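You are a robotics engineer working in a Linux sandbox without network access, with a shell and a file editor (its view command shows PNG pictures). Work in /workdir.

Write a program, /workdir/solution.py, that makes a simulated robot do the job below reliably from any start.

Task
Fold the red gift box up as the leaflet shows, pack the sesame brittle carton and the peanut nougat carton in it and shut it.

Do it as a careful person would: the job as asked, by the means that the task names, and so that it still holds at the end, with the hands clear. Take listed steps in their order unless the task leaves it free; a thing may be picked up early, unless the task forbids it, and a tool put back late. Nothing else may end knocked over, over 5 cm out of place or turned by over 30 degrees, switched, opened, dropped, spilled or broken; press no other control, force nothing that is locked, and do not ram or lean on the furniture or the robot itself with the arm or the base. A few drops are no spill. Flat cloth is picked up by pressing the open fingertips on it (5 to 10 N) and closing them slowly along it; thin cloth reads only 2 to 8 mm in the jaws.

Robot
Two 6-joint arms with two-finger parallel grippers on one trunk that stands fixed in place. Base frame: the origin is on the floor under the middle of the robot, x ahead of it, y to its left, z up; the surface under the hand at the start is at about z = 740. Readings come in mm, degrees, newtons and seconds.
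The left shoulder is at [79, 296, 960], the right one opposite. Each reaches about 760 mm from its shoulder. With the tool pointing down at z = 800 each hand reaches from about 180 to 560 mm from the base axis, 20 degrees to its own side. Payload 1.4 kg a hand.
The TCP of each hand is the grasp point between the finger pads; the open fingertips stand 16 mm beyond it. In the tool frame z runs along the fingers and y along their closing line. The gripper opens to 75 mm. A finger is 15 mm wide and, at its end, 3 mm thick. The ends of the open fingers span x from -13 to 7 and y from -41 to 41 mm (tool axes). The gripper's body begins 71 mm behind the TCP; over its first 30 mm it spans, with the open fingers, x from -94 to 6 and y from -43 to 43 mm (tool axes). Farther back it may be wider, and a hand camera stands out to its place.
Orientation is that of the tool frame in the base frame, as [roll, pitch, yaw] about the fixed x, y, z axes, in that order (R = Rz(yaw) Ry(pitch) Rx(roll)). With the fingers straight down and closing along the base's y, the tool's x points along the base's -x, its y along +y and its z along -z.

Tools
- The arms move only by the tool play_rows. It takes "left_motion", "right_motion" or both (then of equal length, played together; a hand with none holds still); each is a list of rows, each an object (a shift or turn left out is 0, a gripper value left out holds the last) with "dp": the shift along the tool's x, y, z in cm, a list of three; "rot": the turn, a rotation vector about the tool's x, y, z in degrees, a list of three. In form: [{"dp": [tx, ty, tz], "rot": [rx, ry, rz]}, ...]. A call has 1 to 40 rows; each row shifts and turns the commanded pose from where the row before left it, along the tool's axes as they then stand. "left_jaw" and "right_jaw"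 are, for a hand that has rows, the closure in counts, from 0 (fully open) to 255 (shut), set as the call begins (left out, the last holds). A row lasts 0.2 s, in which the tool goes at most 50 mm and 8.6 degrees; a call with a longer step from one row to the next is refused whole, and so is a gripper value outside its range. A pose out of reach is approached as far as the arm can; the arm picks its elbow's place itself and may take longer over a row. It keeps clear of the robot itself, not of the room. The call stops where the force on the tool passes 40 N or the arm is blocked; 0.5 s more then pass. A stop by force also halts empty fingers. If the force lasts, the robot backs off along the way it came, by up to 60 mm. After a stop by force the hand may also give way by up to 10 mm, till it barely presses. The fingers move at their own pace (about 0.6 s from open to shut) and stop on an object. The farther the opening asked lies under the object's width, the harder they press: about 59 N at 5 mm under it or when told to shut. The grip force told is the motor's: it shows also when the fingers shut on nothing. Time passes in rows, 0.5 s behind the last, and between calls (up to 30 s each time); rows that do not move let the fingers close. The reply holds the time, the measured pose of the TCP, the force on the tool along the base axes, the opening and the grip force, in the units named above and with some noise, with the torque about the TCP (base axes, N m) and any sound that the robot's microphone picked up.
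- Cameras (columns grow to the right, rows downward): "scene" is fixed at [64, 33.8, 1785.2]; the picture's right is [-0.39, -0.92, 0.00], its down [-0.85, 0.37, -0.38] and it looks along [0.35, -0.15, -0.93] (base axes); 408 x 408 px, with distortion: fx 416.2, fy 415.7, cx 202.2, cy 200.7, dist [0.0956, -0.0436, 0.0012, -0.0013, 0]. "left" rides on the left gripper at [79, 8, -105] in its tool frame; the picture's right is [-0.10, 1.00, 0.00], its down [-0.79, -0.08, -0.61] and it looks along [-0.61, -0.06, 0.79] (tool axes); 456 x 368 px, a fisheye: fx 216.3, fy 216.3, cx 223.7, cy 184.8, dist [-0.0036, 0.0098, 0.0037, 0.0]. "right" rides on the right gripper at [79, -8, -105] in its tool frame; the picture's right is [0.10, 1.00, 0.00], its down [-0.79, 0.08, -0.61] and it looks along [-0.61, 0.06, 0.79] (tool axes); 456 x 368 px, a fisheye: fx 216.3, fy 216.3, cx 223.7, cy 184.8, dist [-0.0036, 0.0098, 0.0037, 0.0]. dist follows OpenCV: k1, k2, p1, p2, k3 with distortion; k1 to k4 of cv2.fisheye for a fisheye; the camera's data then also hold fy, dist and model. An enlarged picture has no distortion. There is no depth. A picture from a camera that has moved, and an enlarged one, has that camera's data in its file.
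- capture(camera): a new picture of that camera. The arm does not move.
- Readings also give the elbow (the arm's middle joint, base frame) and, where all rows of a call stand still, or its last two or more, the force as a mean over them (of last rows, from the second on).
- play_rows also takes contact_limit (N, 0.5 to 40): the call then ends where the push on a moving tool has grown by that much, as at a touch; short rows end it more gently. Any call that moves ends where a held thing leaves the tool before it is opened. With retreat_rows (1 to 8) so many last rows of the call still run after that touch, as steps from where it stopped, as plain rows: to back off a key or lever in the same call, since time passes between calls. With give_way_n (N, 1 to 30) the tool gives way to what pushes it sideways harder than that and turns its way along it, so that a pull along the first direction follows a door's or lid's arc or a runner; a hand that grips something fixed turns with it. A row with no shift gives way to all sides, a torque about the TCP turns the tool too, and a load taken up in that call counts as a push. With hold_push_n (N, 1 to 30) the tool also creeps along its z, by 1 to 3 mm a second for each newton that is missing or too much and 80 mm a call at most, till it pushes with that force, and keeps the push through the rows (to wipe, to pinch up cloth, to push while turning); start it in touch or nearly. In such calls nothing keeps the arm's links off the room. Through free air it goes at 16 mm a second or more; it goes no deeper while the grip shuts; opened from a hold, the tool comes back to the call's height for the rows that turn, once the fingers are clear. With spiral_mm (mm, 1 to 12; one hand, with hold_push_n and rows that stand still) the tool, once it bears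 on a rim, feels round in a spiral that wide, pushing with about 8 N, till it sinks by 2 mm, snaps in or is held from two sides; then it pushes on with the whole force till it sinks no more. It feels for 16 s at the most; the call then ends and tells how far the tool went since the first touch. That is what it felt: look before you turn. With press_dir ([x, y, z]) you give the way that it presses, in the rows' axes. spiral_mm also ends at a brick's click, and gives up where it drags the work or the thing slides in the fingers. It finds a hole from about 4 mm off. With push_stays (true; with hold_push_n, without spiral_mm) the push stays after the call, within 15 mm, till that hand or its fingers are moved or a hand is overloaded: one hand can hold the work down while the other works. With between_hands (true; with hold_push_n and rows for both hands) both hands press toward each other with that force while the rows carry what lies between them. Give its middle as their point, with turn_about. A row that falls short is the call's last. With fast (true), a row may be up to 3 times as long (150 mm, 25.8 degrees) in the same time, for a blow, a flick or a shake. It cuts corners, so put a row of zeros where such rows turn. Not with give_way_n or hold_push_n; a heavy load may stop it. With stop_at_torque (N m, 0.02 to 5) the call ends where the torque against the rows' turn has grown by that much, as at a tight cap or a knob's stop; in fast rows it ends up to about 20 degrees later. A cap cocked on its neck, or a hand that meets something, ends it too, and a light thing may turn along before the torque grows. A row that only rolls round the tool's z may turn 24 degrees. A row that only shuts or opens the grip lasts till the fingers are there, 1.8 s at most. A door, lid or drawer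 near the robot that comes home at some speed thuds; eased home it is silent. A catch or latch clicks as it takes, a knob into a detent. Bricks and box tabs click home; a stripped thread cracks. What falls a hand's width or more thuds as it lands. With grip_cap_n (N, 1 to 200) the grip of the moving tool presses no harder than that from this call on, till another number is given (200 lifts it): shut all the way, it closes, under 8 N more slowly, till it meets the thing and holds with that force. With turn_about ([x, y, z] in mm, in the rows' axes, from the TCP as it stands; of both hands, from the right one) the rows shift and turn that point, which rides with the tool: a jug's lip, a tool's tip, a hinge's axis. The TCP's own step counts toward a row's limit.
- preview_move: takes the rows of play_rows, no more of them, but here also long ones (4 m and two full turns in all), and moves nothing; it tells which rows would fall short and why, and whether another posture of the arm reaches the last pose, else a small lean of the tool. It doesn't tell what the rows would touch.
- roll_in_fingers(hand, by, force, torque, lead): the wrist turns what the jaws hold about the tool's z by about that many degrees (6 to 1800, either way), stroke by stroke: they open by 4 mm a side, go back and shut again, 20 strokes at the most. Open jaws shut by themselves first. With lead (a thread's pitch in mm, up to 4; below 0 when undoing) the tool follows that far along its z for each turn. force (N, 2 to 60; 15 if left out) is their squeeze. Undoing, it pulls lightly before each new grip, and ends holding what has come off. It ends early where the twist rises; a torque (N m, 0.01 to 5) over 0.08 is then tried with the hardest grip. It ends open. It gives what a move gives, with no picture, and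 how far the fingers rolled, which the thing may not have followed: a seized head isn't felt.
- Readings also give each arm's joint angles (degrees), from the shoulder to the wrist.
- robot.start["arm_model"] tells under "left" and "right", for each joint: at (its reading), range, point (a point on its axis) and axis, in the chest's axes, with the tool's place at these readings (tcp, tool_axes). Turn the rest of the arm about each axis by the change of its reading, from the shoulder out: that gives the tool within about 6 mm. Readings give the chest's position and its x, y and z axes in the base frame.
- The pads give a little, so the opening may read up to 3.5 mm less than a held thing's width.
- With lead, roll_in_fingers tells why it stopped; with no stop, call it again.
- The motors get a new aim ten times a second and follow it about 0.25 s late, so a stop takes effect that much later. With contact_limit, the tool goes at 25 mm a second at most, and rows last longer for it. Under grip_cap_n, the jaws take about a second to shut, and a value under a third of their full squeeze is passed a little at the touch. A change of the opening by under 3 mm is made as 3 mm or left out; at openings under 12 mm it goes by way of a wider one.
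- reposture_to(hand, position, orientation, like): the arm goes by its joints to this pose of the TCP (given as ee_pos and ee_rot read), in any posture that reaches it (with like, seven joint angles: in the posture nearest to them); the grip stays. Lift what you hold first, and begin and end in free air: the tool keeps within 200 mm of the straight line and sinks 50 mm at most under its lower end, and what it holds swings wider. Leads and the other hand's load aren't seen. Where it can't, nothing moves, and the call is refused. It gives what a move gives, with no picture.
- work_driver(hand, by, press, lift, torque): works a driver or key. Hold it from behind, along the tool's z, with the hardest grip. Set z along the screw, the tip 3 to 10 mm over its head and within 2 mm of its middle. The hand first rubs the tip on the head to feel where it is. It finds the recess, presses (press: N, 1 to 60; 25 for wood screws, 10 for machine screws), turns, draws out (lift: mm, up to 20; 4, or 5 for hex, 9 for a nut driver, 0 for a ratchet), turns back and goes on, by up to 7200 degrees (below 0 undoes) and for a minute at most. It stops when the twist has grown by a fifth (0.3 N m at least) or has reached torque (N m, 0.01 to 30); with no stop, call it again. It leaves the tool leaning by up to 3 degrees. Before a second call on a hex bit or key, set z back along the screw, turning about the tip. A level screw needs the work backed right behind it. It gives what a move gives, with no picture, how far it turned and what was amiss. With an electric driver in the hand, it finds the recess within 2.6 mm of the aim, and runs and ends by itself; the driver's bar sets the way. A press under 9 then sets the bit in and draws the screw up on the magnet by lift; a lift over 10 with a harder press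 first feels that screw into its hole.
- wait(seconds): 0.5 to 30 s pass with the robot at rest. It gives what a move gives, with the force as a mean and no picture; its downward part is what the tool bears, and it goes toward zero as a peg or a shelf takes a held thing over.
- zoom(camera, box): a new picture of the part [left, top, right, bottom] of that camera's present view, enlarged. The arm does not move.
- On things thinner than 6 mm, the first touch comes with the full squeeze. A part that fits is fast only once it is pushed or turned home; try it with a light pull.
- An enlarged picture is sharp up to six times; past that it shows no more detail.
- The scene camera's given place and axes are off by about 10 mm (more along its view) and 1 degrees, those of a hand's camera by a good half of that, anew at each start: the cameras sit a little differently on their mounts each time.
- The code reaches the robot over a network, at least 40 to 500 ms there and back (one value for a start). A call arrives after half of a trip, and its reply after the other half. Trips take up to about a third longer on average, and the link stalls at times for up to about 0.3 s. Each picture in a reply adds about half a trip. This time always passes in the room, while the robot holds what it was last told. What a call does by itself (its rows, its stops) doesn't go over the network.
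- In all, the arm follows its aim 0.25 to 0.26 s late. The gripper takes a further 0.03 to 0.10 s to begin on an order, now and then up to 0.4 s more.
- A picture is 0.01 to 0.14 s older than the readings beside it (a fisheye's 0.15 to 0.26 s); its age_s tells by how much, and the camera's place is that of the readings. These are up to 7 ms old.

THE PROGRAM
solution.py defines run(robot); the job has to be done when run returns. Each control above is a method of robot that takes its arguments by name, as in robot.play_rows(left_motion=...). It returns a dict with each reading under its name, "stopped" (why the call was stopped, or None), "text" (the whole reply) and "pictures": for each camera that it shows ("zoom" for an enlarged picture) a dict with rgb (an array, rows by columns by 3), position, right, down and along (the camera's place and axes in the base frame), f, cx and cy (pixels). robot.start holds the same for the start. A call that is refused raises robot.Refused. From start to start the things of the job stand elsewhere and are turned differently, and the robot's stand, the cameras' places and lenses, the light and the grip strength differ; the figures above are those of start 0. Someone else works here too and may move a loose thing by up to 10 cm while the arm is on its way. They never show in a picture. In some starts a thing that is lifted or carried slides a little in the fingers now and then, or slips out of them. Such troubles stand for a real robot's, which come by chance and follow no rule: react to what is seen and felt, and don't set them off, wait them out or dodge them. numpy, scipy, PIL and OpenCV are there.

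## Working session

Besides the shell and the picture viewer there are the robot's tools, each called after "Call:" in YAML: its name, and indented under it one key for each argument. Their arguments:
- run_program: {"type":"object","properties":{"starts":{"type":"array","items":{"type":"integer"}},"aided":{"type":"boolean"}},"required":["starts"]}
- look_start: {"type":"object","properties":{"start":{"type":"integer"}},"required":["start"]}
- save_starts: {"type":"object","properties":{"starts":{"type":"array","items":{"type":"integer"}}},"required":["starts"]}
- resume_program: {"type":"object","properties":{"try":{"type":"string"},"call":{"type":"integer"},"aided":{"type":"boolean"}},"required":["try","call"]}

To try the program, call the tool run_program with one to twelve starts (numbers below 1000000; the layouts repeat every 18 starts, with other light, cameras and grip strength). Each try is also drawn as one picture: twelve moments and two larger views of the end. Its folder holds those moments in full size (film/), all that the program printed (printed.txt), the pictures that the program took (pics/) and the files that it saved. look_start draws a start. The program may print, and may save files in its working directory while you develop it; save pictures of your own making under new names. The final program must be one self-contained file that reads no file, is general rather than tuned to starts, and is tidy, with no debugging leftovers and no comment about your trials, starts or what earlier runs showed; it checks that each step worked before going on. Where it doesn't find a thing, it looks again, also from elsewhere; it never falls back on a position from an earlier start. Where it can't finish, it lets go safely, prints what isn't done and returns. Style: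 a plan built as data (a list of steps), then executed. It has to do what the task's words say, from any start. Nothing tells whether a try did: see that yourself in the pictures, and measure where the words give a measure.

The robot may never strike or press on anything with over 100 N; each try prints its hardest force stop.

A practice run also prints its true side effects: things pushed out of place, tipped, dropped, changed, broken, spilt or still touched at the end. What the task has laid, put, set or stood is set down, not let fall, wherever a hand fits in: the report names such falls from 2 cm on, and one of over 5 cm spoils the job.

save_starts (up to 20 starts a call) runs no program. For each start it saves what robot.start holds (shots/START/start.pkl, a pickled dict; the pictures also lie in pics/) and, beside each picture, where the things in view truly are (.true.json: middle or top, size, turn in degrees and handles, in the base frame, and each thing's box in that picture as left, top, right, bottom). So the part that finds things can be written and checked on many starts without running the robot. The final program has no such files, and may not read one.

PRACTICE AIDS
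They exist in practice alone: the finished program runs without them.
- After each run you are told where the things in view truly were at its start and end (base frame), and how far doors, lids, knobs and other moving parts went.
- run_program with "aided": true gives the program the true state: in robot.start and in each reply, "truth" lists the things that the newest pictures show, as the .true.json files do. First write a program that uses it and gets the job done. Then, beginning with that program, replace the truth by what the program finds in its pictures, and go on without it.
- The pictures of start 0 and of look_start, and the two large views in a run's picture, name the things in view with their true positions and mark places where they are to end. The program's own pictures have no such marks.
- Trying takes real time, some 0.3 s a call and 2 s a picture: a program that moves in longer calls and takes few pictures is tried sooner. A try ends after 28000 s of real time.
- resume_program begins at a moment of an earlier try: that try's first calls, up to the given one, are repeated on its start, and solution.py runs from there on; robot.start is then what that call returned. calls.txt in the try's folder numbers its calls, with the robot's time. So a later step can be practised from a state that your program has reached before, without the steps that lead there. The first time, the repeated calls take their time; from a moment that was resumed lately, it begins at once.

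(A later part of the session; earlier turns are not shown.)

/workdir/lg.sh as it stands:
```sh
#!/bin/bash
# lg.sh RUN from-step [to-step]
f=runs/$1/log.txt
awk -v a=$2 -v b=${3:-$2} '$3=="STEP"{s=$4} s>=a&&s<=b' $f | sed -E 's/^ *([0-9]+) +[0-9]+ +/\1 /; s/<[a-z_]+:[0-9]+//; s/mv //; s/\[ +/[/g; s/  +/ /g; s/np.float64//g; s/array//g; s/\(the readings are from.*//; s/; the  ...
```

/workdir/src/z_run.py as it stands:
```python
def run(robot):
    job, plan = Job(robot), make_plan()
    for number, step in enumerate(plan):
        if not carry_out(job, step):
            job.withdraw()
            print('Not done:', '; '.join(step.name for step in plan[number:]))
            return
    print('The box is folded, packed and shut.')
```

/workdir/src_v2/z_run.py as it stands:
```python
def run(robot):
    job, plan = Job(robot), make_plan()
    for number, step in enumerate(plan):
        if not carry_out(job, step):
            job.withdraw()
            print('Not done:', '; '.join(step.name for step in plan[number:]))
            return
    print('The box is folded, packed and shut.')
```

```bash
cd /workdir; W=130 ./lg.sh 064_start14 4 5 | grep "bend"; W=130 ./lg.sh 064_start0 4 5 | grep "bend\|look"; grep -l "wait" runs/0[2-5]*/solution.py | head -3; grep -h -i "hold\|wait" runs/0[0-4]*/printed.txt | cut -c1-160 | head -30
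```

```text
205 bend:1481 r[89 45 106] d[-1 3 8] F[1 3 1] o1.1 g54 
206 bend:1481 r[91 34 106] d[-1 4 10] F[1 4 4] o1.1 g54 
207 bend:1481 r[91 34 106] d[-1 3 10] F[2 6 4] o1.1 g54 
208 bend:1481 r[92 23 103] d[1 -1 7] F[4 5 5] o1.1 g54 
209 bend:1481 r[92 10 97] d[3 -12 -1] F[4 1 5] o1.1 g54 
210 bend:1481 r[92 0 90] d[4 -9 -1] F[4 3 6] o1.1 g54 
211 bend:1481 r[92 -10 81] d[5 -3 3] F[7 0 7] o1.1 g54 
225 bend:1481 r[30 -29 40] d[3 4 -3] F[2 -5 2] o0.0 g41 
226 bend:1481 r[30 -21 34] d[3 2 -2] F[3 -5 2] o0.0 g42 
227 bend:1481 r[30 -16 28] d[3 -1 1] F[2 -5 4] o0.0 g41 
141 look check_unmoved:1186 r 0.93 [388.8 -9.6 266.7] (373 -10 -93) front=23 rw=10/10
151 bend:1481 r[89 45 106] d[1 -2 1] F[1 3 0] o1.6 g19 
152 bend:1481 r[91 34 106] d[3 -2 -1] F[0 4 2] o1.6 g20 
153 bend:1481 r[92 23 103] d[5 2 0] F[0 3 0] o1.6 g20 
154 bend:1481 r[92 10 97] d[7 5 3] F[4 3 5] o1.6 g20 
155 bend:1481 r[92 10 97] d[7 1 2] F[4 4 5] o1.6 g20 
156 bend:1481 r[92 0 90] d[7 0 3] F[3 1 9] o1.6 g20 
157 bend:1481 r[92 -10 81] d[7 -5 -2] F[4 -1 7] o1.6 g20 
165 look lr 0.98 [386.4 -10.4 266.6] (372 -11 -93) front=23 back=80 lid=-16 rw=24/24
168 look check_unmoved:1186 r 0.99 [385.9 -10.8 266.6] (372 -11 -93) front=23 back=79 lid=-16 rw=23/24
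171 bend:1481 r[30 -29 40] d[1 4 0] F[1 -4 0] o0.0 g45 
172 bend:1481 r[30 -21 34] d[1 3 0] F[2 -4 2] o0.0 g46 
173 bend:1481 r[30 -16 28] d[1 0 2] F[1 -3 6] o0.0 g45 
179 look lr 0.92 [389.7 -11.1 267.2] (375 -12 -93) front=83 back=79 lid=-16 rw=23/24
runs/021_start14/solution.py
runs/022_start14/solution.py
runs/023_start14/solution.py
hold z [44.6 24.  -1.4]
hold z [46.7 23.9 -4.8]
```

```bash
cd /workdir; ls; wc -l src/*; cat build.py; cat sub.py
```

```text
build.py
dev
lg.sh
mont.py
pics
rect.py
runs
shots
show_truth.py
solution.py
src
src_v1
src_v2
start0
sub.py
   61 src/a_head.py
  129 src/b_blank.py
  149 src/c_view.py
   89 src/d_arm.py
  133 src/e_belief.py
  214 src/f_rig.py
  149 src/g_find.py
  161 src/h_pose.py
  363 src/i_bench.py
  293 src/j_job.py
   66 src/y_plan.py
    8 src/z_run.py
 1815 total
import sys,glob,base64,zlib,pickle,argparse
a=argparse.ArgumentParser();a.add_argument('mode');a.add_argument('--ck');a.add_argument('--until',type=int,default=99);a.add_argument('--peek',default='');a.add_argument('--extra');a=a.parse_args()
s=''.join(open(f).read() for f in sorted(glob.glob('/workdir/src/[a-y]_*.py')))
if a.mode=='final': s+=open('/workdir/src/z_run.py').read()
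else:
    ck=None
    if a.ck:
        r,k=a.ck.split(':');f=glob.glob('/workdir/runs/%s/ck_%02d.pkl'%(r,int(k)))[0];ck=open(f,'rb').read();print('resume',f.split('/')[-2],'call',pickle.loads(ck)['calls'])
    s+='UNTIL=%d;PEEK=%r\nSTATE=%r\n'%(a.until,[p for p in a.peek.split(',') if p],ck and base64.b64encode(zlib.compress(ck)))
    s+=open('/workdir/dev/harness.py').read()
    if a.extra: s+=open('/workdir/dev/%s.py'%a.extra).read()
compile(s,'solution.py','exec');open('/workdir/solution.py','w').write(s)
def sub(f,a,b,n=1):
    p='/workdir/'+(f if '/' in f else 'src/'+f);s=open(p).read();assert s.count(a)>=1,(f,a);assert n!=1 or s.count(a)==1,('many',f,a);open(p,'w').write(s.replace(a,b))
def between(f,a,b,new):
    p='/workdir/'+(f if '/' in f else 'src/'+f);s=open(p).read();i=s.index(a);j=s.index(b,i) if b else len(s);open(p,'w').write(s[:i]+new+s[j:])
```

```bash
cd /workdir; cat src/j_job.py
```

```text
# ---------------------------------------------------------------- folding and packing

def springs_back_to(angle):
    """Where a crease comes to rest that was bent this far."""
    return 0.6 * (angle - 13)


class Job(Bench):
    """The steps of the leaflet. Each begins and ends with both hands watching the box."""

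    def __init__(self, robot):
        super().__init__(robot)
        self.arms_known = False
        self.locked = set()         # sides whose tabs have clicked home

    def calibrate(self):
        self.learn_arms()
        self.arms_known = True

    def pin(self, hand, pose, force):
        """Presses the flat card to the table with this force."""
        self.go({hand: [backed_off(pose, 70), backed_off(pose, 9)]}, jaws={hand: 75})
        self.go({hand: [pose, pushing(pose, force)]}, speed=20)

    def unpin(self, hand, pose):
        self.go({hand: [pose, backed_off(pose, 80)]}, speed=100)

    def bend(self, hand, pose, angles, force, most):
        """Pushes a crease through these angles, as hard as it takes to keep up; returns the angle reached."""
        for angle in angles:
            waypoint, way = pose(angle), (pose(angle + 1) - pose(angle - 1))[:3] / 2
            for _ in range(3):
                self.go({hand: [pushing(waypoint, force * unit(way))]}, speed=50)
                lag = (waypoint[:3] - self.rig.felt(hand, waypoint[9:])) @ unit(way)
                force = np.clip(force + np.clip(0.12 * lag, -1, 1.2), 0, most)
                if lag < 5:
                    break
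        return angle - lag / np.linalg.norm(way)

    def prise(self, hand, fold, crease, edge, heading, lean, top):
        """Squeezes a flat panel between its crease and its free edge, and tips it up to the angle top."""
        rig, crease, edge = self.rig, vec(crease, 0), vec(edge, 0)
        pose, width = partial(spanning, crease, unit(edge - crease), heading, lean), np.linalg.norm(edge - crease)
        wide = width + 9
        self.go({other(hand): [ASIDE]}, self.stand())
        self.go({hand: [shifted(pose(wide), z=50)]}, jaws={hand: wide}, rest=1, grip_cap_n=200)
        self.check_unmoved(hand)
        start = max(0, self.angle(fold))
        span, tilt = width * cos(start) + 1, 0
        self.go({hand: [shifted(pose(wide), z=8)]}, speed=60)
        self.go({hand: [pose(wide, share=0.5), pose(wide, 0, 22, 0.6)]}, speed=22)
        self.go({hand: [pose(span, 0, 22, 0.7)]}, jaws={hand: 0}, grip_cap_n=11, rest=7)
        tilts = np.linspace(0, top - start, int((top - start) / 15) + 2)[1:]
        for number, ahead in enumerate(tilts):
            if rig.opening(hand) < span - 9:
                break
            span, tilt = rig.opening(hand), ahead
            self.go({hand: [pose(span, tilt, 22)]}, jaws={hand: 1 - number % 2}, grip_cap_n=11, speed=40)
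        self.go({hand: [pose(75, tilt, 10)]}, jaws={hand: 75}, grip_cap_n=200, rest=2)
        self.go({hand: [pose(75, tilt), backed_off(pose(75, tilt), 25), shifted(pose(75), z=90)]})
        return {fold: springs_back_to(start + tilt)}

    def lift_front_wall(self):
        return self.prise('right', 'front', (24, -53.5), (24, -111.8), 0, 10, 52)

    def lift_wing(self):
        self.go({'right': [BESIDE_LID]})
        expected = self.prise('right', 'right wing', (70, 174), (119.7, 174), -90, 30, 34)
        self.go({'right': [BESIDE_LID]})
        return expected

    def pinch_flat_wing(self):
        """Slips a finger under the wing of the flat lid, turns the wing up and takes it."""
        axes = tool(*lid_lift(0, 0, 45)[3:6])

        def lower_finger(at, back=0.0, force=(0, 0, 0)):
            return aim_axes(at, axes, force, vec(1, -12, 15.5 - back))

        self.pin('left', ON_LID, (0, 0, -12))
        self.go({'right': [BESIDE_LID, lower_finger((130, 166, 40))]}, jaws={'right': 24}, rest=1)
        self.check_unmoved('right')
        self.go({'right': [lower_finger((126, 166, 9))]}, speed=60)
        self.go({'right': [lower_finger((125, 166, 2.5), 0, (0, 0, -1)), lower_finger((112, 166, 2.5), 0, (-3, 0, -1))]}, speed=20)
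        path = [lower_finger(folded(wing=wing).place('right wing', (119.7, 166, 0)), back)
                for wing, back in ((20, 7), (30, 9), (40, 12), (46, 16))]
        deep = aim_axes(folded(wing=46).place('right wing', (98, 166, 0)), axes, point=vec(0, -12, 8))
        self.go({'right': path + [deep]}, speed=40)
        self.pinch({'right': lid_lift(0, 0, 45)}, cap=5, speed=20)
        self.unpin('left', ON_LID)
        self.pin('left', ON_SIDE_WALL, (0, 0, -15))

    def raise_back_wall(self):
        """Lifts the lid by its wing and so bends the back wall well past upright, for it springs back."""
        if self.angle('back') < 10:
            self.pinch_flat_wing()
        else:
            self.pin('left', ON_SIDE_WALL, (0, 0, -15))
            self.check_unmoved('right')
            pose = lid_lift(self.angle('back'), self.angle('lid'), self.angle('right wing'))
            self.go({'right': [backed_off(pose, 50), pose]}, jaws={'right': 30}, speed=80)
            self.pinch({'right': pose}, cap=5)
        self.go({'right': [lid_lift(back, lid, wing, 1) for back, lid, wing in
                           ((15, 5, 45), (30, 9, 45), (45, 11, 45), (60, 13, 45), (75, 15, 42))
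                           if back > min(self.angle('back'), 70)]}, speed=40)
        self.pinch({'right': lid_lift(75, 15, 42, 1)})
        reached = self.bend('right', lid_push, (85, 97, 109, 121, 132, 143), 3.5, 9)
        self.rig.call('wait', seconds=25)
        self.go({'right': [lid_lift(125, -33, 18), lid_lift(105, -24, 20), lid_lift(92, -18, 22)]}, speed=40)
        self.rig.jaws({'right': 30})
        self.go({'right': [backed_off(lid_lift(92, -18, 22), 55)]})
        self.unpin('left', ON_SIDE_WALL)
        return {'back': springs_back_to(reached) + 10, 'lid': -24, 'right wing': 24}

    def raise_front_wall(self):
        self.pin('left', ON_SIDE_WALL, (0, 0, -15))
        self.check_unmoved('right')
        self.go({'right': [aim(at, 0, (10, -25)) for at in ((60, -122, 100), (30, -121, 40), (30, -119, 12))]}, jaws={'right': 0})
        self.go({'right': [aim((30, -108, 12), 0, (10, -25))] + [front_push(a) for a in range(35, 111, 15)]}, speed=50)
        reached = self.bend('right', front_push, (125, 138, 148), 3.2, 9)
        self.rig.call('wait', seconds=25)
        self.go({'right': [backed_off(front_push(a), 0) for a in (120, 100, 75)] + [aim((40, -80, 110), 0, (10, -25))]}, speed=80)
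        self.unpin('left', ON_SIDE_WALL)
        return {'front': springs_back_to(reached) + 10}

    def fold_ear(self, hand, wall):
        def push(angle):
            return ear_push(wall, angle)

        way = 1 if wall == 'front' else -1
        self.pin(other(hand), ON_SIDE_WALL, (0, 0, -15))
        self.check_unmoved(hand)
        first = -5 if wall == 'front' else -15
        behind, after = backed_off(shifted(push(first), y=-20 * way), 0), backed_off(push(72), 0)
        over, clear = ((30, 0, 55), (35, 0, 55)) if wall == 'front' else ((50, -5, 45), (50, -25, 50))
        self.go({hand: [shifted(behind, *over), behind]}, jaws={hand: 0})
        self.go({hand: [push(angle) for angle in np.linspace(first, 112, 7)]}, speed=50)
        reached = self.bend(hand, push, (131, 149, 164), 1.2, 3)
        self.go({hand: [backed_off(push(angle), 0) for angle in (140, 112, 92)] + [after, shifted(after, *clear)]}, speed=70)
        self.unpin(other(hand), ON_SIDE_WALL)
        return {f'{hand} {wall} ear': springs_back_to(reached) - 4, wall: self.angle(wall) - 7}

    def straighten_back_wall(self):
        """The ears have pressed the back wall outward; one of them serves to pull it upright."""
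        self.pin('right', ON_SIDE_WALL, (0, 0, -15))
        self.check_unmoved('left')
        back, ear = self.angle('back'), self.angle('left back ear')
        taken, pulled = ear_pinch(back, ear), ear_pinch(92, ear, (0, -0.3, -1.5))
        self.go({'left': [shifted(taken, 0, -25, 50), taken]}, jaws={'left': 26})
        self.pinch({'left': taken}, cap=20)
        self.go({'left': [ear_pinch((back + 92) / 2, ear), pulled]}, speed=30, rest=1)
        self.rig.jaws({'left': 26})
        self.go({'left': [shifted(backed_off(pulled, 0), 0, -25, 50)]})
        self.unpin('right', ON_SIDE_WALL)
        return {'back': 86}

    def raise_side_wall(self, side):
        """One hand tips the box by its front wall, so that the other gets under the side wall."""
        def low(x, z):
            return aim((x, -18, z), -90, (47, -18))

        holder = other(side)
        self.pinch_front_wall(holder)
        self.look([side], drift=4, expect={'front': 90})
        self.go({side: [low(225, 70), low(212, 14)], holder: [wall_pinch(tilt=7)]}, jaws={side: 0}, rest=1)
        self.go({side: [low(182, 14)]}, speed=60)
        self.go({side: [side_push(25, 3, 0.3)], holder: [wall_pinch()]}, speed=40)
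        self.go({side: [side_push(a, a / 9, 0.6) for a in (40, 55, 70, 80, 92)] + [side_push(90, 35, 1)]}, speed=60, rest=10)
        path = [side_push(a, 10, 0) for a in (80, 60, 40)]
        self.go({side: path + [shifted(path[-1], 35, 0, 25), aim((200, -50, 170), -30, (15, -10))]}, speed=80)
        self.free_front_wall(holder)
        return {side + ' outer': 47, side + ' top': 4, side + ' inner': 4, 'front': 82}

    def roll_inner_wall(self, side):
        """Rolls the inner wall over into the box, squeezes it to the outer one and presses its tabs home."""
        holder, rig = other(side), self.rig
        self.pinch_front_wall(holder)
        self.look([side], drift=4, expect={'front': 90})
        outer = self.angle(side + ' outer')
        inner = outer + self.angle(side + ' top') + self.angle(side + ' inner')
        start = shifted(side_roll(inner - 4, outer - 4), x=14)
        self.go({side: [shifted(start, 15, 0, 60), start]}, jaws={side: 50})
        self.go({side: [side_roll(a, min(90, a - inner + outer - 2), 0.8)
                        for a in np.linspace(inner + 2, max(120, inner + 10), 4)]}, speed=60, rest=1)
        self.bend(side, side_roll, [a for a in (140, 160, 180, 200, 218) if a > min(inner + 10, 210)], 1.2, 5)
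        self.free_front_wall(holder)
        self.go({side: [side_squeeze(68, 26), side_squeeze(68)]}, jaws={side: 26}, speed=40)
        for closure in range(3):
            self.go({side: [side_squeeze()]}, jaws={side: closure}, grip_cap_n=200, speed=30, rest=4)
            if rig.opening(side) < 6.7 and rig.reading[side + '_grip_force'] > 30:
                break
        for force in (4, 13, 16, 19, 22):
            self.go({side: [side_squeeze(force=force)]}, jaws={side: 0}, grip_cap_n=7, speed=30, rest=3)
            if 'click' in rig.reading['text']:
                self.locked.add(side)
                break
        here = side_squeeze(z=rig.felt(side)[2])
        self.go({side: [here]})
        self.go({side: [here]}, jaws={side: 24}, rest=4, grip_cap_n=200)
        self.go({side: [shifted(side_squeeze(z=95), y=-25)]})
        angles = (90, 90, 90) if side in self.locked else (60, 50, 50)
        return {'front': 89, **{f'{side} {part}': angle for part, angle in zip(('outer', 'top', 'inner'), angles)}}

    def stands_locked(self, side):
        return side in self.locked and self.angle(side + ' outer') > 82

    def pack(self, name):
        """Lays a carton in the box: the first along the back wall, the second before it."""
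        if name not in self.cartons:
            self.find_carton(name)
        first = not any(self.in_box(key) for key in CARTONS)
        y, tilt = (26, -17) if first else (-23, 8)
        hand, lean, size = self.take(name)

        def over(x, y, z, tilt=0.0):
            waypoint = aim_axes((x, y, z), turn((1, 0, 0), -tilt) @ tool(0, lean, 0), point=HELD)
            return in_room(hand, waypoint, self.belief.pose)

        beside = vec(over(215, -10, 45)[:3], self.carried[1][3:])
        self.carry(name, size, [beside, over(205, -25, 92)], rest=1)
        self.check_unmoved(other(hand))
        self.carry(name, size, [over(0, 0, 92), over(0, 0.8 * y, 72, tilt), over(0, y, 45, tilt)], speed=90)
        self.set_down(name, size, over(0, y, CARD + 1 + 9 * cos(tilt) + 20 * abs(sin(tilt)), tilt),
                      [over(0, 0.8 * y, 45, tilt), over(0, 0.4 * y, 70, tilt / 2), over(0, -5, 105)])

    def fold_wings(self):
        """Each hand bends its wing past square, in turn, while the other steadies the lid."""
        def both(right, left, **options):
            self.go({'right': right, 'left': left}, **options)

        def at(wing, lid=-12):
            return wing_pinch(lid, wing, 1)

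        taken = {hand: wing_pinch(self.angle('lid'), self.angle(hand + ' wing')) for hand in HANDS}
        self.go({hand: [backed_off(pose, 50), pose] for hand, pose in taken.items()}, jaws=dict.fromkeys(HANDS, 30), speed=80, rest=1)
        self.pinch(taken)
        both([at(25, -20), at(45)], [at(25, -20), at(45)], speed=70)
        both([at(45)], [at(wing) for wing in (65, 85, 108)], speed=70, rest=25)
        both([at(wing) for wing in (45, 45, 65, 85, 108)], [at(80), at(55)], speed=70, rest=25)
        both([at(80, -3), at(55, -3)], [at(55, -3)], speed=70)
        last = wing_pinch(-3, 55)
        both([last], [last], jaws=dict.fromkeys(HANDS, 30), rest=3)
        both([backed_off(last, 50)], [backed_off(last, 50)])
        return {'left wing': 55, 'right wing': 55, 'lid': -17}

    def fold_tuck(self):
        taken = tuck_pinch(self.angle('lid'), self.angle('tuck'))
        self.go({'right': [shifted(taken, 80, -30, 0), shifted(taken, x=42), taken]}, jaws={'right': 30}, speed=100, rest=1)
        self.pinch({'right': taken})
        self.go({'right': [tuck_pinch(*key) for key in ((-10, 30), (-18, 60, 1), (-30, 90, 2), (-42, 112, 2))
                           if key[1] > self.angle('tuck')]}, speed=60)
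        self.rig.call('wait', seconds=20)
        last = tuck_pinch(-4, 62)
        self.go({'right': [tuck_pinch(-25, 85), last]}, speed=60)
        self.go({'right': [last]}, jaws={'right': 30}, rest=3)
        self.go({'right': [shifted(last, x=45), shifted(last, 110, -30, 0)]})
        return {'tuck': 64, 'lid': -15, 'right wing': 50}

    def enter_wings(self):
        """Both hands press the wings in and lower the lid till the wings are between the side walls."""
        def both(path, **options):
            self.go(dict.fromkeys(HANDS, path), **options)

        lid = min(self.angle('lid'), 20)
        both([lid_corner(lid, 75, 8, 25), lid_corner(lid, 42, 8), lid_corner(lid, 30, 4)], jaws=dict.fromkeys(HANDS, 50), speed=80, rest=1)
        path = [lid_corner(lid + 3, 18, 1, force=(-0.3, -0.5, -0.5))]
        path += [lid_corner(angle, out, force=(-0.7, -0.5, -0.5)) for angle, out in ((lid + 8, 8), (0, 0), (15, 0), (30, 0)) if angle > lid + 4]
        both(path + [lid_corner(angle, up=4, force=(-0.6, -0.6, -1)) for angle in (45, 58)], speed=50, rest=1)
        both([lid_corner(58, 12, up=4, force=(0, 0, -0.7))], speed=40, rest=20)
        both([lid_corner(58, 12, 10, 4), lid_corner(58, 20, 25, 4), lid_corner(58, 100, 25, 4)], speed=50)
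        return {'lid': 35, 'left wing': 87, 'right wing': 87, 'tuck': self.angle('tuck')}

    def shut_lid(self):
        """Squeezes the tuck under, leads it in behind the front wall and presses the lid down."""
        def grip(lid, tuck, force=0.0):
            self.go({'right': [ridge_grip(lid, tuck, force=force)]}, jaws={'right': ridge_span(tuck)}, speed=40, rest=1)

        lid, tuck = self.angle('lid'), self.angle('tuck')
        self.go({'left': [ASIDE]})
        path = [ridge_grip(angle, tuck, -4) for angle in (lid - 14, lid, (lid + 54) / 2, 54)]
        self.go({'right': [shifted(path[0], 90, 0, 10), path[0]]}, jaws={'right': ridge_span(tuck)}, speed=100, grip_cap_n=200)
        self.go({'right': path[1:]}, speed=50, rest=1)
        for angle in (80, 95, 106, 116, 126):
            grip(54, angle, np.interp(angle, [80, 126], [0, 1.5]))
        grip(62, 126, 1.5)
        grip(69, 120, 1.5)
        opening = ridge_span(120) + 8
        self.rig.jaws({'right': opening})
        self.go({'right': [lid_press(69, opening, 1)]}, speed=40)
        self.go({'right': [lid_press(80, opening, 2), lid_press(90, opening, 3)]}, speed=30, rest=5)
        self.go({'right': [shifted(lid_press(90, opening), z=50)]})
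        return {'lid': 88, 'tuck': 90}
```

```bash
cd /workdir; cat src/a_head.py src/b_blank.py src/f_rig.py
```

```text
"""Folds the red gift box from its flat blank, packs the two cartons and shuts the lid.

Lengths are in mm and angles in degrees. The box frame has its origin in the middle of the box's floor,
on the table, with y toward the lid and z up.
"""
from collections import namedtuple
from functools import cached_property, partial

import cv2
import numpy as np
from scipy.spatial.transform import Rotation

HANDS = ('left', 'right')
TABLE = 740.0
UP = np.array([0.0, 0.0, 1.0])


class Setback(Exception):
    """Something did not go as planned; the step may be tried again."""


def vec(*parts):
    return np.hstack(parts).astype(float)


def unit(v):
    return v / (np.linalg.norm(v, axis=-1, keepdims=True) + 1e-12)


def turn(axis, degrees):
    x, y, z = axis
    k = np.array([[0, -z, y], [z, 0, -x], [-y, x, 0]])
    a = np.radians(degrees)
    return np.eye(3) + np.sin(a) * k + (1 - np.cos(a)) * k @ k


def matrix(rotvec):
    return turn(unit(np.asarray(rotvec, float)), np.linalg.norm(rotvec))


def rotvec(rot):
    return np.degrees(Rotation.from_matrix(rot).as_rotvec())


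def wrap(angle, period=360):
    return (angle + period / 2) % period - period / 2


def cos(degrees):
    return np.cos(np.radians(degrees))


def sin(degrees):
    return np.sin(np.radians(degrees))


def tool(heading, lean_x=0.0, lean_y=0.0):
    """Fingers down with the camera toward heading, then the wrist leaned toward x and y."""
    return matrix([-lean_y, lean_x, 0]) @ turn(UP, heading) @ np.diag([1.0, -1.0, -1.0])


# ---------------------------------------------------------------- the blank

CARD = 1.6


def blank_panels():
    """name: (parent, point on its crease, axis of its crease, outline), on the flat blank."""
    def rect(x0, x1, y0, y1):
        return [(x0, y0), (x1, y0), (x1, y1), (x0, y1)]

    def mirrored(points, sx, sy=1):
        return [(sx * x, sy * y) for x, y in points]

    ear = [(76, 55.9), (121, 55.9), (124.9, 59.8), (124.9, 94), (100.4, 108.3), (76, 110)]
    wing = [(70, 113.2), (77, 114.2), (86, 118), (94.4, 124.2), (103, 133.2), (119.7, 157.5), (119.7, 194), (70, 211.8)]
    tuck = [(66, 216.4), (66, 247.5), (64.2, 255.6), (59.3, 262.8), (52.3, 267.6), (44, 269.3)]
    inner = [(141, -51.2), (197, -48.2), (197, 48.2), (141, 51.2)]
    panels = {'floor': (None, None, None, rect(-78, 78, -53.5, 53.5)),
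              'front': ('floor', (0, -53.5), (-1, 0), rect(-76, 76, -111.8, -53.5)),
              'back': ('floor', (0, 53.5), (1, 0), rect(-76, 76, 53.5, 111.6)),
              'lid': ('back', (0, 111.6), (1, 0), rect(-70.3, 70.3, 111.6, 216.4)),
              'tuck': ('lid', (0, 216.4), (1, 0), tuck + mirrored(tuck[::-1], -1))}
    for side, s in (('left', -1), ('right', 1)):
        axis = (0, -s)
        panels[side + ' outer'] = ('floor', (s * 78, 0), axis, mirrored(rect(78, 136.2, -54.3, 54.3), s))
        panels[side + ' top'] = (side + ' outer', (s * 136.2, 0), axis, mirrored(rect(136.2, 141, -51.3, 51.3), s))
        panels[side + ' inner'] = (side + ' top', (s * 141, 0), axis, mirrored(inner, s))
        panels[side + ' front ear'] = ('front', (s * 76, 0), axis, mirrored(ear, s, -1))
        panels[side + ' back ear'] = ('back', (s * 76, 0), axis, mirrored(ear, s))
        panels[side + ' wing'] = ('lid', (s * 70, 0), axis, mirrored(wing, s))
    return panels


def anticlockwise(points):
    p = np.array(points, float)
    q = np.roll(p, -1, 0)
    return p if (p[:, 0] * q[:, 1] - p[:, 1] * q[:, 0]).sum() > 0 else p[::-1]


def within(outline, points):
    """Which points lie within a convex outline that runs anticlockwise."""
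    side = np.roll(outline, -1, 0) - outline
    out = np.c_[side[:, 1], -side[:, 0]]
    return (points @ out.T - (outline * out).sum(1)).max(1) <= 0


PANELS = blank_panels()
NAMES = list(PANELS)
FOLDS = NAMES[1:]
FOLD_RANGES = np.array([(-70, 100) if fold == 'lid' else (-12, 135) for fold in FOLDS])
OUTLINES = [anticlockwise(PANELS[name][3]) for name in NAMES]


def carried_by():
    """1 where the panel (row) moves with the fold (column)."""
    table = np.zeros((len(NAMES), len(FOLDS)))
    for row, name in enumerate(NAMES):
        while name != 'floor':
            table[row, FOLDS.index(name)] = 1
            name = PANELS[name][0]
    return table


def edge_samples(gap=4.0):
    """Rows of panel number, place and direction along all straight edges of the blank."""
    rows = []
    for i, outline in enumerate(OUTLINES):
        for a, b in zip(outline, np.roll(outline, -1, 0)):
            length, d = np.linalg.norm(b - a), unit(b - a)
            count = max(1, int((length - 3) / gap))
            for u in (np.arange(count) + 0.5) / count:
                p = a + d * (1.5 + u * (length - 3))
                notch = NAMES[i] == 'front' and p[1] < -111 and abs(p[0]) < 13
                tab = abs(p[0]) > 196 and 16 < abs(p[1]) < 41
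                if not notch and not tab:
                    rows.append((i, *p, *d))
    return np.array(rows)


def ring(corners, gap=16.0):
    """An outline with points at most gap apart, so that it bends with a lens."""
    return np.vstack([np.linspace(a, b, int(np.linalg.norm(b - a) / gap) + 1, endpoint=False)
                      for a, b in zip(corners, np.roll(corners, -1, 0))])


CARRIED = carried_by()
EDGES = edge_samples()
RINGS = [ring(outline) for outline in OUTLINES]


class Shape:
    """The blank in the box frame with its creases at the given angles."""

    def __init__(self, angles):
        self.rot, self.shift, self.pivot, self.axis = [np.eye(3)], [np.zeros(3)], [], []
        for name, angle in zip(FOLDS, angles):
            parent, at, axis, _ = PANELS[name]
            rot, shift = self.rot[NAMES.index(parent)], self.shift[NAMES.index(parent)]
            at, axis = vec(at, CARD / 2), vec(axis, 0)
            fold = turn(axis, angle)
            self.rot.append(rot @ fold)
            self.shift.append(shift + rot @ (at - fold @ at))
            self.pivot.append(shift + rot @ at)
            self.axis.append(rot @ axis)
        self.rot, self.shift, self.pivot, self.axis = map(np.array, (self.rot, self.shift, self.pivot, self.axis))

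    def place(self, name, point):
        """Where a point of the flat blank has got to with its panel."""
        i = NAMES.index(name)
        return self.rot[i] @ vec(point) + self.shift[i]

    def normal(self, name):
        """The way that a panel's inner face looks."""
        return self.rot[NAMES.index(name)][:, 2]

    def rings(self):
        return [points @ rot[:, :2].T + shift + rot[:, 2] * CARD / 2
                for points, rot, shift in zip(RINGS, self.rot, self.shift)]

    def first_hit(self, origin, rays):
        """How far along each ray the nearest panel is (inf for none)."""
        best = np.full(len(rays), np.inf)
        for outline, rot, shift in zip(OUTLINES, self.rot, self.shift):
            o, d = (origin - shift) @ rot, rays @ rot
            far = (CARD / 2 - o[2]) / np.where(np.abs(d[:, 2]) < 1e-9, 1e-9, d[:, 2])
            best = np.where(within(outline, o[:2] + far[:, None] * d[:, :2]) & (far > 0) & (far < best), far, best)
        return best


# ---------------------------------------------------------------- moving and looking

FINGER_END = np.array([6.0, 2.0, 15.5])      # as the hand's camera sees it; y counts from the finger's inner face


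def aim(at, heading, lean=(0, 0), force=(0, 0, 0), point=TIP):
    """A waypoint: the tool's point is at this place and pushes with this force, the tool standing as tool() says."""
    return vec(at, heading, lean, force, point)


def aim_axes(at, rot, force=(0, 0, 0), point=TIP):
    """Like aim, for a tool whose axes are given."""
    back = -rot[:, 2]
    lean = unit(back[:2]) * np.degrees(np.arccos(np.clip(back[2], -1, 1)))
    upright = matrix([lean[1], -lean[0], 0]) @ rot
    return aim(at, np.degrees(np.arctan2(upright[1, 0], upright[0, 0])), lean, force, point)


def lowest(heading, lean=(0, 0), opening=0.0):
    """The point of the fingers' ends that comes down on the table first."""
    down = np.clip(-tool(heading, *lean)[2] * 20, -1, 1)
    return TIP + [5 * down[0], (2 + opening / 2) * down[1], 0]


def shifted(waypoint, x=0.0, y=0.0, z=0.0):
    return waypoint + vec(x, y, z, np.zeros(9))


def pushing(waypoint, force):
    return vec(waypoint[:6], force, waypoint[9:])


def backed_off(waypoint, mm):
    """The waypoint drawn back along the fingers, with no push."""
    return pushing(shifted(waypoint, *-mm * tool(*waypoint[3:6])[:, 2]), np.zeros(3))


def in_room(hand, waypoint, frame):
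    """A waypoint written for the right hand in a frame [x, y, yaw] on the table; the left takes its mirror image."""
    if hand == 'left':
        waypoint = waypoint * [-1, 1, 1, -1, -1, 1, -1, 1, 1, 1, -1, 1] + 180 * np.eye(12)[3]
    spin = turn(UP, frame[2])
    at, heading, lean, force, point = np.split(waypoint, [3, 4, 6, 9])
    return aim(spin @ at + vec(frame[:2], TABLE), heading + frame[2], spin[:2, :2] @ lean, spin @ force, point)


def as_rows(shift, spin, parts):
    """A shift and a turn of the tool as so many rows."""
    return [{'dp': (shift @ matrix(spin * k / parts) / (10 * parts)).tolist(), 'rot': (spin / parts).tolist()} for k in range(parts)]


class Rig:
    """The robot, moved along waypoints of its fingertips' true places."""

    def __init__(self, robot):
        self.robot, self.reading = robot, robot.start
        chest, axes = np.array(self.reading['chest position']), self.reading['chest axes']
        self.arms = {hand: Arm(self.reading['arm_model'][hand], chest, axes) for hand in HANDS}
        self.belief = Belief(self.arms)
        self.sent, self.planned, self.force, self.lead, self.mount = {}, {}, {}, {}, {}
        self.astray = set()         # hands that the robot may aim elsewhere than they were sent
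        self.unsure_fingers = {(hand, side): [] for hand in HANDS for side in (-1, 1)}      # where each has shown
        for hand in HANDS:
            self.take_over(hand)
            view, (p, rot) = View(self.reading['pictures'][hand]), self.sent[hand]
            self.mount[hand] = (view.place - p) @ rot, rot.T @ view.rot

    def call(self, control, **arguments):
        reply = getattr(self.robot, control)(**arguments)
        if 'clock' in reply:
            self.reading = reply
        return reply

    def joints(self, hand):
        return np.array(self.reading[hand + '_joint angles'])[Arm.JOINTS]

    def take_over(self, hand):
        """Goes on from where the hand is read to be."""
        rot = Rotation.from_euler('xyz', self.reading[hand + '_ee_rot'], degrees=True).as_matrix()
        self.sent[hand] = np.array(self.reading[hand + '_ee_pos'], float), rot
        self.planned[hand], self.force[hand], self.lead[hand] = self.joints(hand), np.zeros(3), np.zeros(6)

    def start_afresh(self, hand):
        """Makes the robot's aim for a hand and ours the same again, which a move that falls short puts apart."""
        self.take_over(hand)
        try:
            self.call('reposture_to', hand=hand, position=self.reading[hand + '_ee_pos'],
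                      orientation=self.reading[hand + '_ee_rot'], like=self.reading[hand + '_joint angles'])
            self.astray.discard(hand)
        except self.robot.Refused as refusal:
            print(f'the {hand} hand was not set afresh ({refusal})')

    def opening(self, hand):
        return self.reading[hand + '_opening']

    def felt(self, hand, point=TIP):
        """Where a point of the tool truly is in the box frame, mirrored for the left hand as its waypoints are."""
        side = 1 if hand == 'right' else -1
        p, rot, _, _ = self.arms[hand].true_chain(self.joints(hand), self.lead[hand])
        return self.belief.to_box(p + rot @ (point * [1, side, 1])) * [side, 1, 1]

    def natural(self, hand, at):
        """The heading at which this hand's wrist is not rolled."""
        x, y = self.arms[hand].points[0][:2] - at[:2]
        return np.degrees(np.arctan2(y, x)) % 360

    def present(self, hand, point=TIP):
        """The waypoint, in the room, that the hand was last sent to."""
        p, rot, _, _ = self.arms[hand].true_chain(self.planned[hand])
        return aim_axes(p + rot @ point, rot, self.force[hand], point)

    def posture(self, hand, waypoint, near=None):
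        near = vec(30, 30, 90, 50, 90, 0) if near is None else near
        return self.arms[hand].solve(waypoint[:3], tool(*waypoint[3:6]), waypoint[9:], near)

    def reaches(self, hand, waypoints):
        arm, postures = self.arms[hand], (self.posture(hand, waypoint) for waypoint in waypoints)
        return all(reached and arm.room(q) > 4 and arm.clears_body(q) for q, reached in postures)

    def step(self, hand, waypoint, roughly):
        """The shift and turn that bring the hand to a waypoint, allowing for its soft and sticking joints."""
        arm = self.arms[hand]
        q, reached = self.posture(hand, waypoint, self.planned[hand])
        if not reached and not roughly:
            raise Setback(f'the {hand} hand cannot reach {np.round(waypoint[:6])}')
        self.lead[hand] = np.clip(self.lead[hand] + (q - self.planned[hand]) / 0.1, -1, 1)
        self.planned[hand], self.force[hand] = q, waypoint[6:9]
        p, rot, points, axes = arm.chain(q)
        torque = np.cross(axes, p + rot @ waypoint[9:] - points) @ waypoint[6:9]
        q = q + torque / STIFFNESS + (STICTION + BACKLASH) * self.lead[hand]
        p, rot, _, _ = arm.chain(np.clip(q, *arm.limits.T))
        (last_p, last_rot), self.sent[hand] = self.sent[hand], (p, rot)
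        return (p - last_p) @ last_rot, rotvec(last_rot.T @ rot)

    def move(self, paths, speed=120, rest=0, jaws=None, roughly=False, **options):
        """Moves each hand of paths through its waypoints (in the room), the hands keeping step.

        With roughly, poses that the joints do not allow are approached as nearly as they do.
        """
        plans = {hand: [self.present(hand, path[0][9:])] + [w.copy() for w in path] for hand, path in paths.items()}
        stages = max(map(len, plans.values()))
        for hand, plan in plans.items():
            plan += [plan[-1]] * (stages - len(plan))
            for w in plan:
                w[3] = self.natural(hand, w) + wrap(w[3] - self.natural(hand, w))
        kept = [dict(d) for d in (self.sent, self.planned, self.force, self.lead)]
        rows = {hand: [] for hand in plans}
        try:
            for k in range(1, stages):
                changes = [np.split(plan[k] - plan[k - 1], [3, 6, 9]) for plan in plans.values()]
                count = max(max(np.linalg.norm(shift) * 5 / speed, 1,
                                np.linalg.norm(spin) / min(5, speed / 8) + np.linalg.norm(force) / 2)
                            for shift, spin, force, _ in changes)
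                for t in np.linspace(0, 1, int(np.ceil(count)) + 1)[1:]:
                    steps = [self.step(hand, plan[k - 1] + t * (plan[k] - plan[k - 1]), roughly) for hand, plan in plans.items()]
                    parts = 1 + int(max(max(np.linalg.norm(shift) / 48, np.linalg.norm(spin) / 8.4) for shift, spin in steps))
                    for hand, (shift, spin) in zip(plans, steps):
                        rows[hand] += as_rows(shift, spin, parts)
        except Setback:
            self.sent, self.planned, self.force, self.lead = kept
            raise
        for hand, opening in (jaws or {}).items():
            options[hand + '_jaw'] = int(round(255 * (1 - opening / 75)))
        total = len(next(iter(rows.values()))) + rest
        for first in range(0, total, 40):
            motions = {hand + '_motion': (r + [{}] * rest)[first:first + 40] for hand, r in rows.items()}
            try:
                reply = self.call('play_rows', **motions, **options)
            except self.robot.Refused as refusal:
                reply = {'stopped': f'refused: {refusal}'}
            if reply['stopped'] or 'out of reach' in reply['text']:
                for hand in HANDS:
                    self.take_over(hand) if reply['stopped'] else self.start_afresh(hand)
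                self.astray.update(HANDS)
                raise Setback(f'a move fell short ({reply["stopped"] or "out of reach"})')

    def go(self, paths, frame=None, **options):
        """Like move, with waypoints as in_room takes them; the frame is the box's unless given."""
        frame = self.belief.pose if frame is None else frame
        self.move({hand: [in_room(hand, w, frame) for w in path] for hand, path in paths.items()}, **options)

    def jaws(self, openings, **options):
        self.move({hand: [self.present(hand)] for hand in openings}, jaws=openings, rest=4, **options)

    def shot(self, camera, box=None):
        """A new picture, or an enlarged part of one, with what is needed to place its camera."""
        if box is None:
            shot = View(self.call('capture', camera=camera)['pictures'][camera])
        else:
            shot = View(self.call('zoom', camera=camera, box=[int(v) for v in box])['pictures']['zoom'])
        shot.camera, shot.mount = camera, self.mount[camera]
        shot.q, shot.lead = self.joints(camera), self.lead[camera]
        shot.play = 0.5 + 0.15 * np.linalg.norm(self.force[camera])
        return shot

    def learn_fingers(self, whole):
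        """Finds the ends of the open fingers in a shot's camera, and learns from each once two pictures agree on it."""
        for (hand, side), seen in list(self.unsure_fingers.items()):
            if hand != whole.camera:
                continue
            point = (FINGER_END + [0, 37.5, 0]) * [1, side, 1]
            middle = whole.lens(self.belief.finger_ray(whole, point))
            close = self.shot(hand, vec(middle - [38, 34], middle + [38, 34]))
            ends = [close.lens(self.belief.finger_ray(close, point + [ahead, 0, 0])) for ahead in (0, 1)]
            pixel = finger_end(close, unit(ends[1] - ends[0]))
            if pixel is None or np.linalg.norm(pixel - ends[0]) > close.focal[0] / 7:
                continue
            ray = close.rays(pixel) @ close.rot
            if any(np.linalg.norm(ray - earlier) < 0.004 for earlier in seen):
                self.belief.learn_finger(close, point, pixel)
                del self.unsure_fingers[hand, side]
            seen.append(ray)
```

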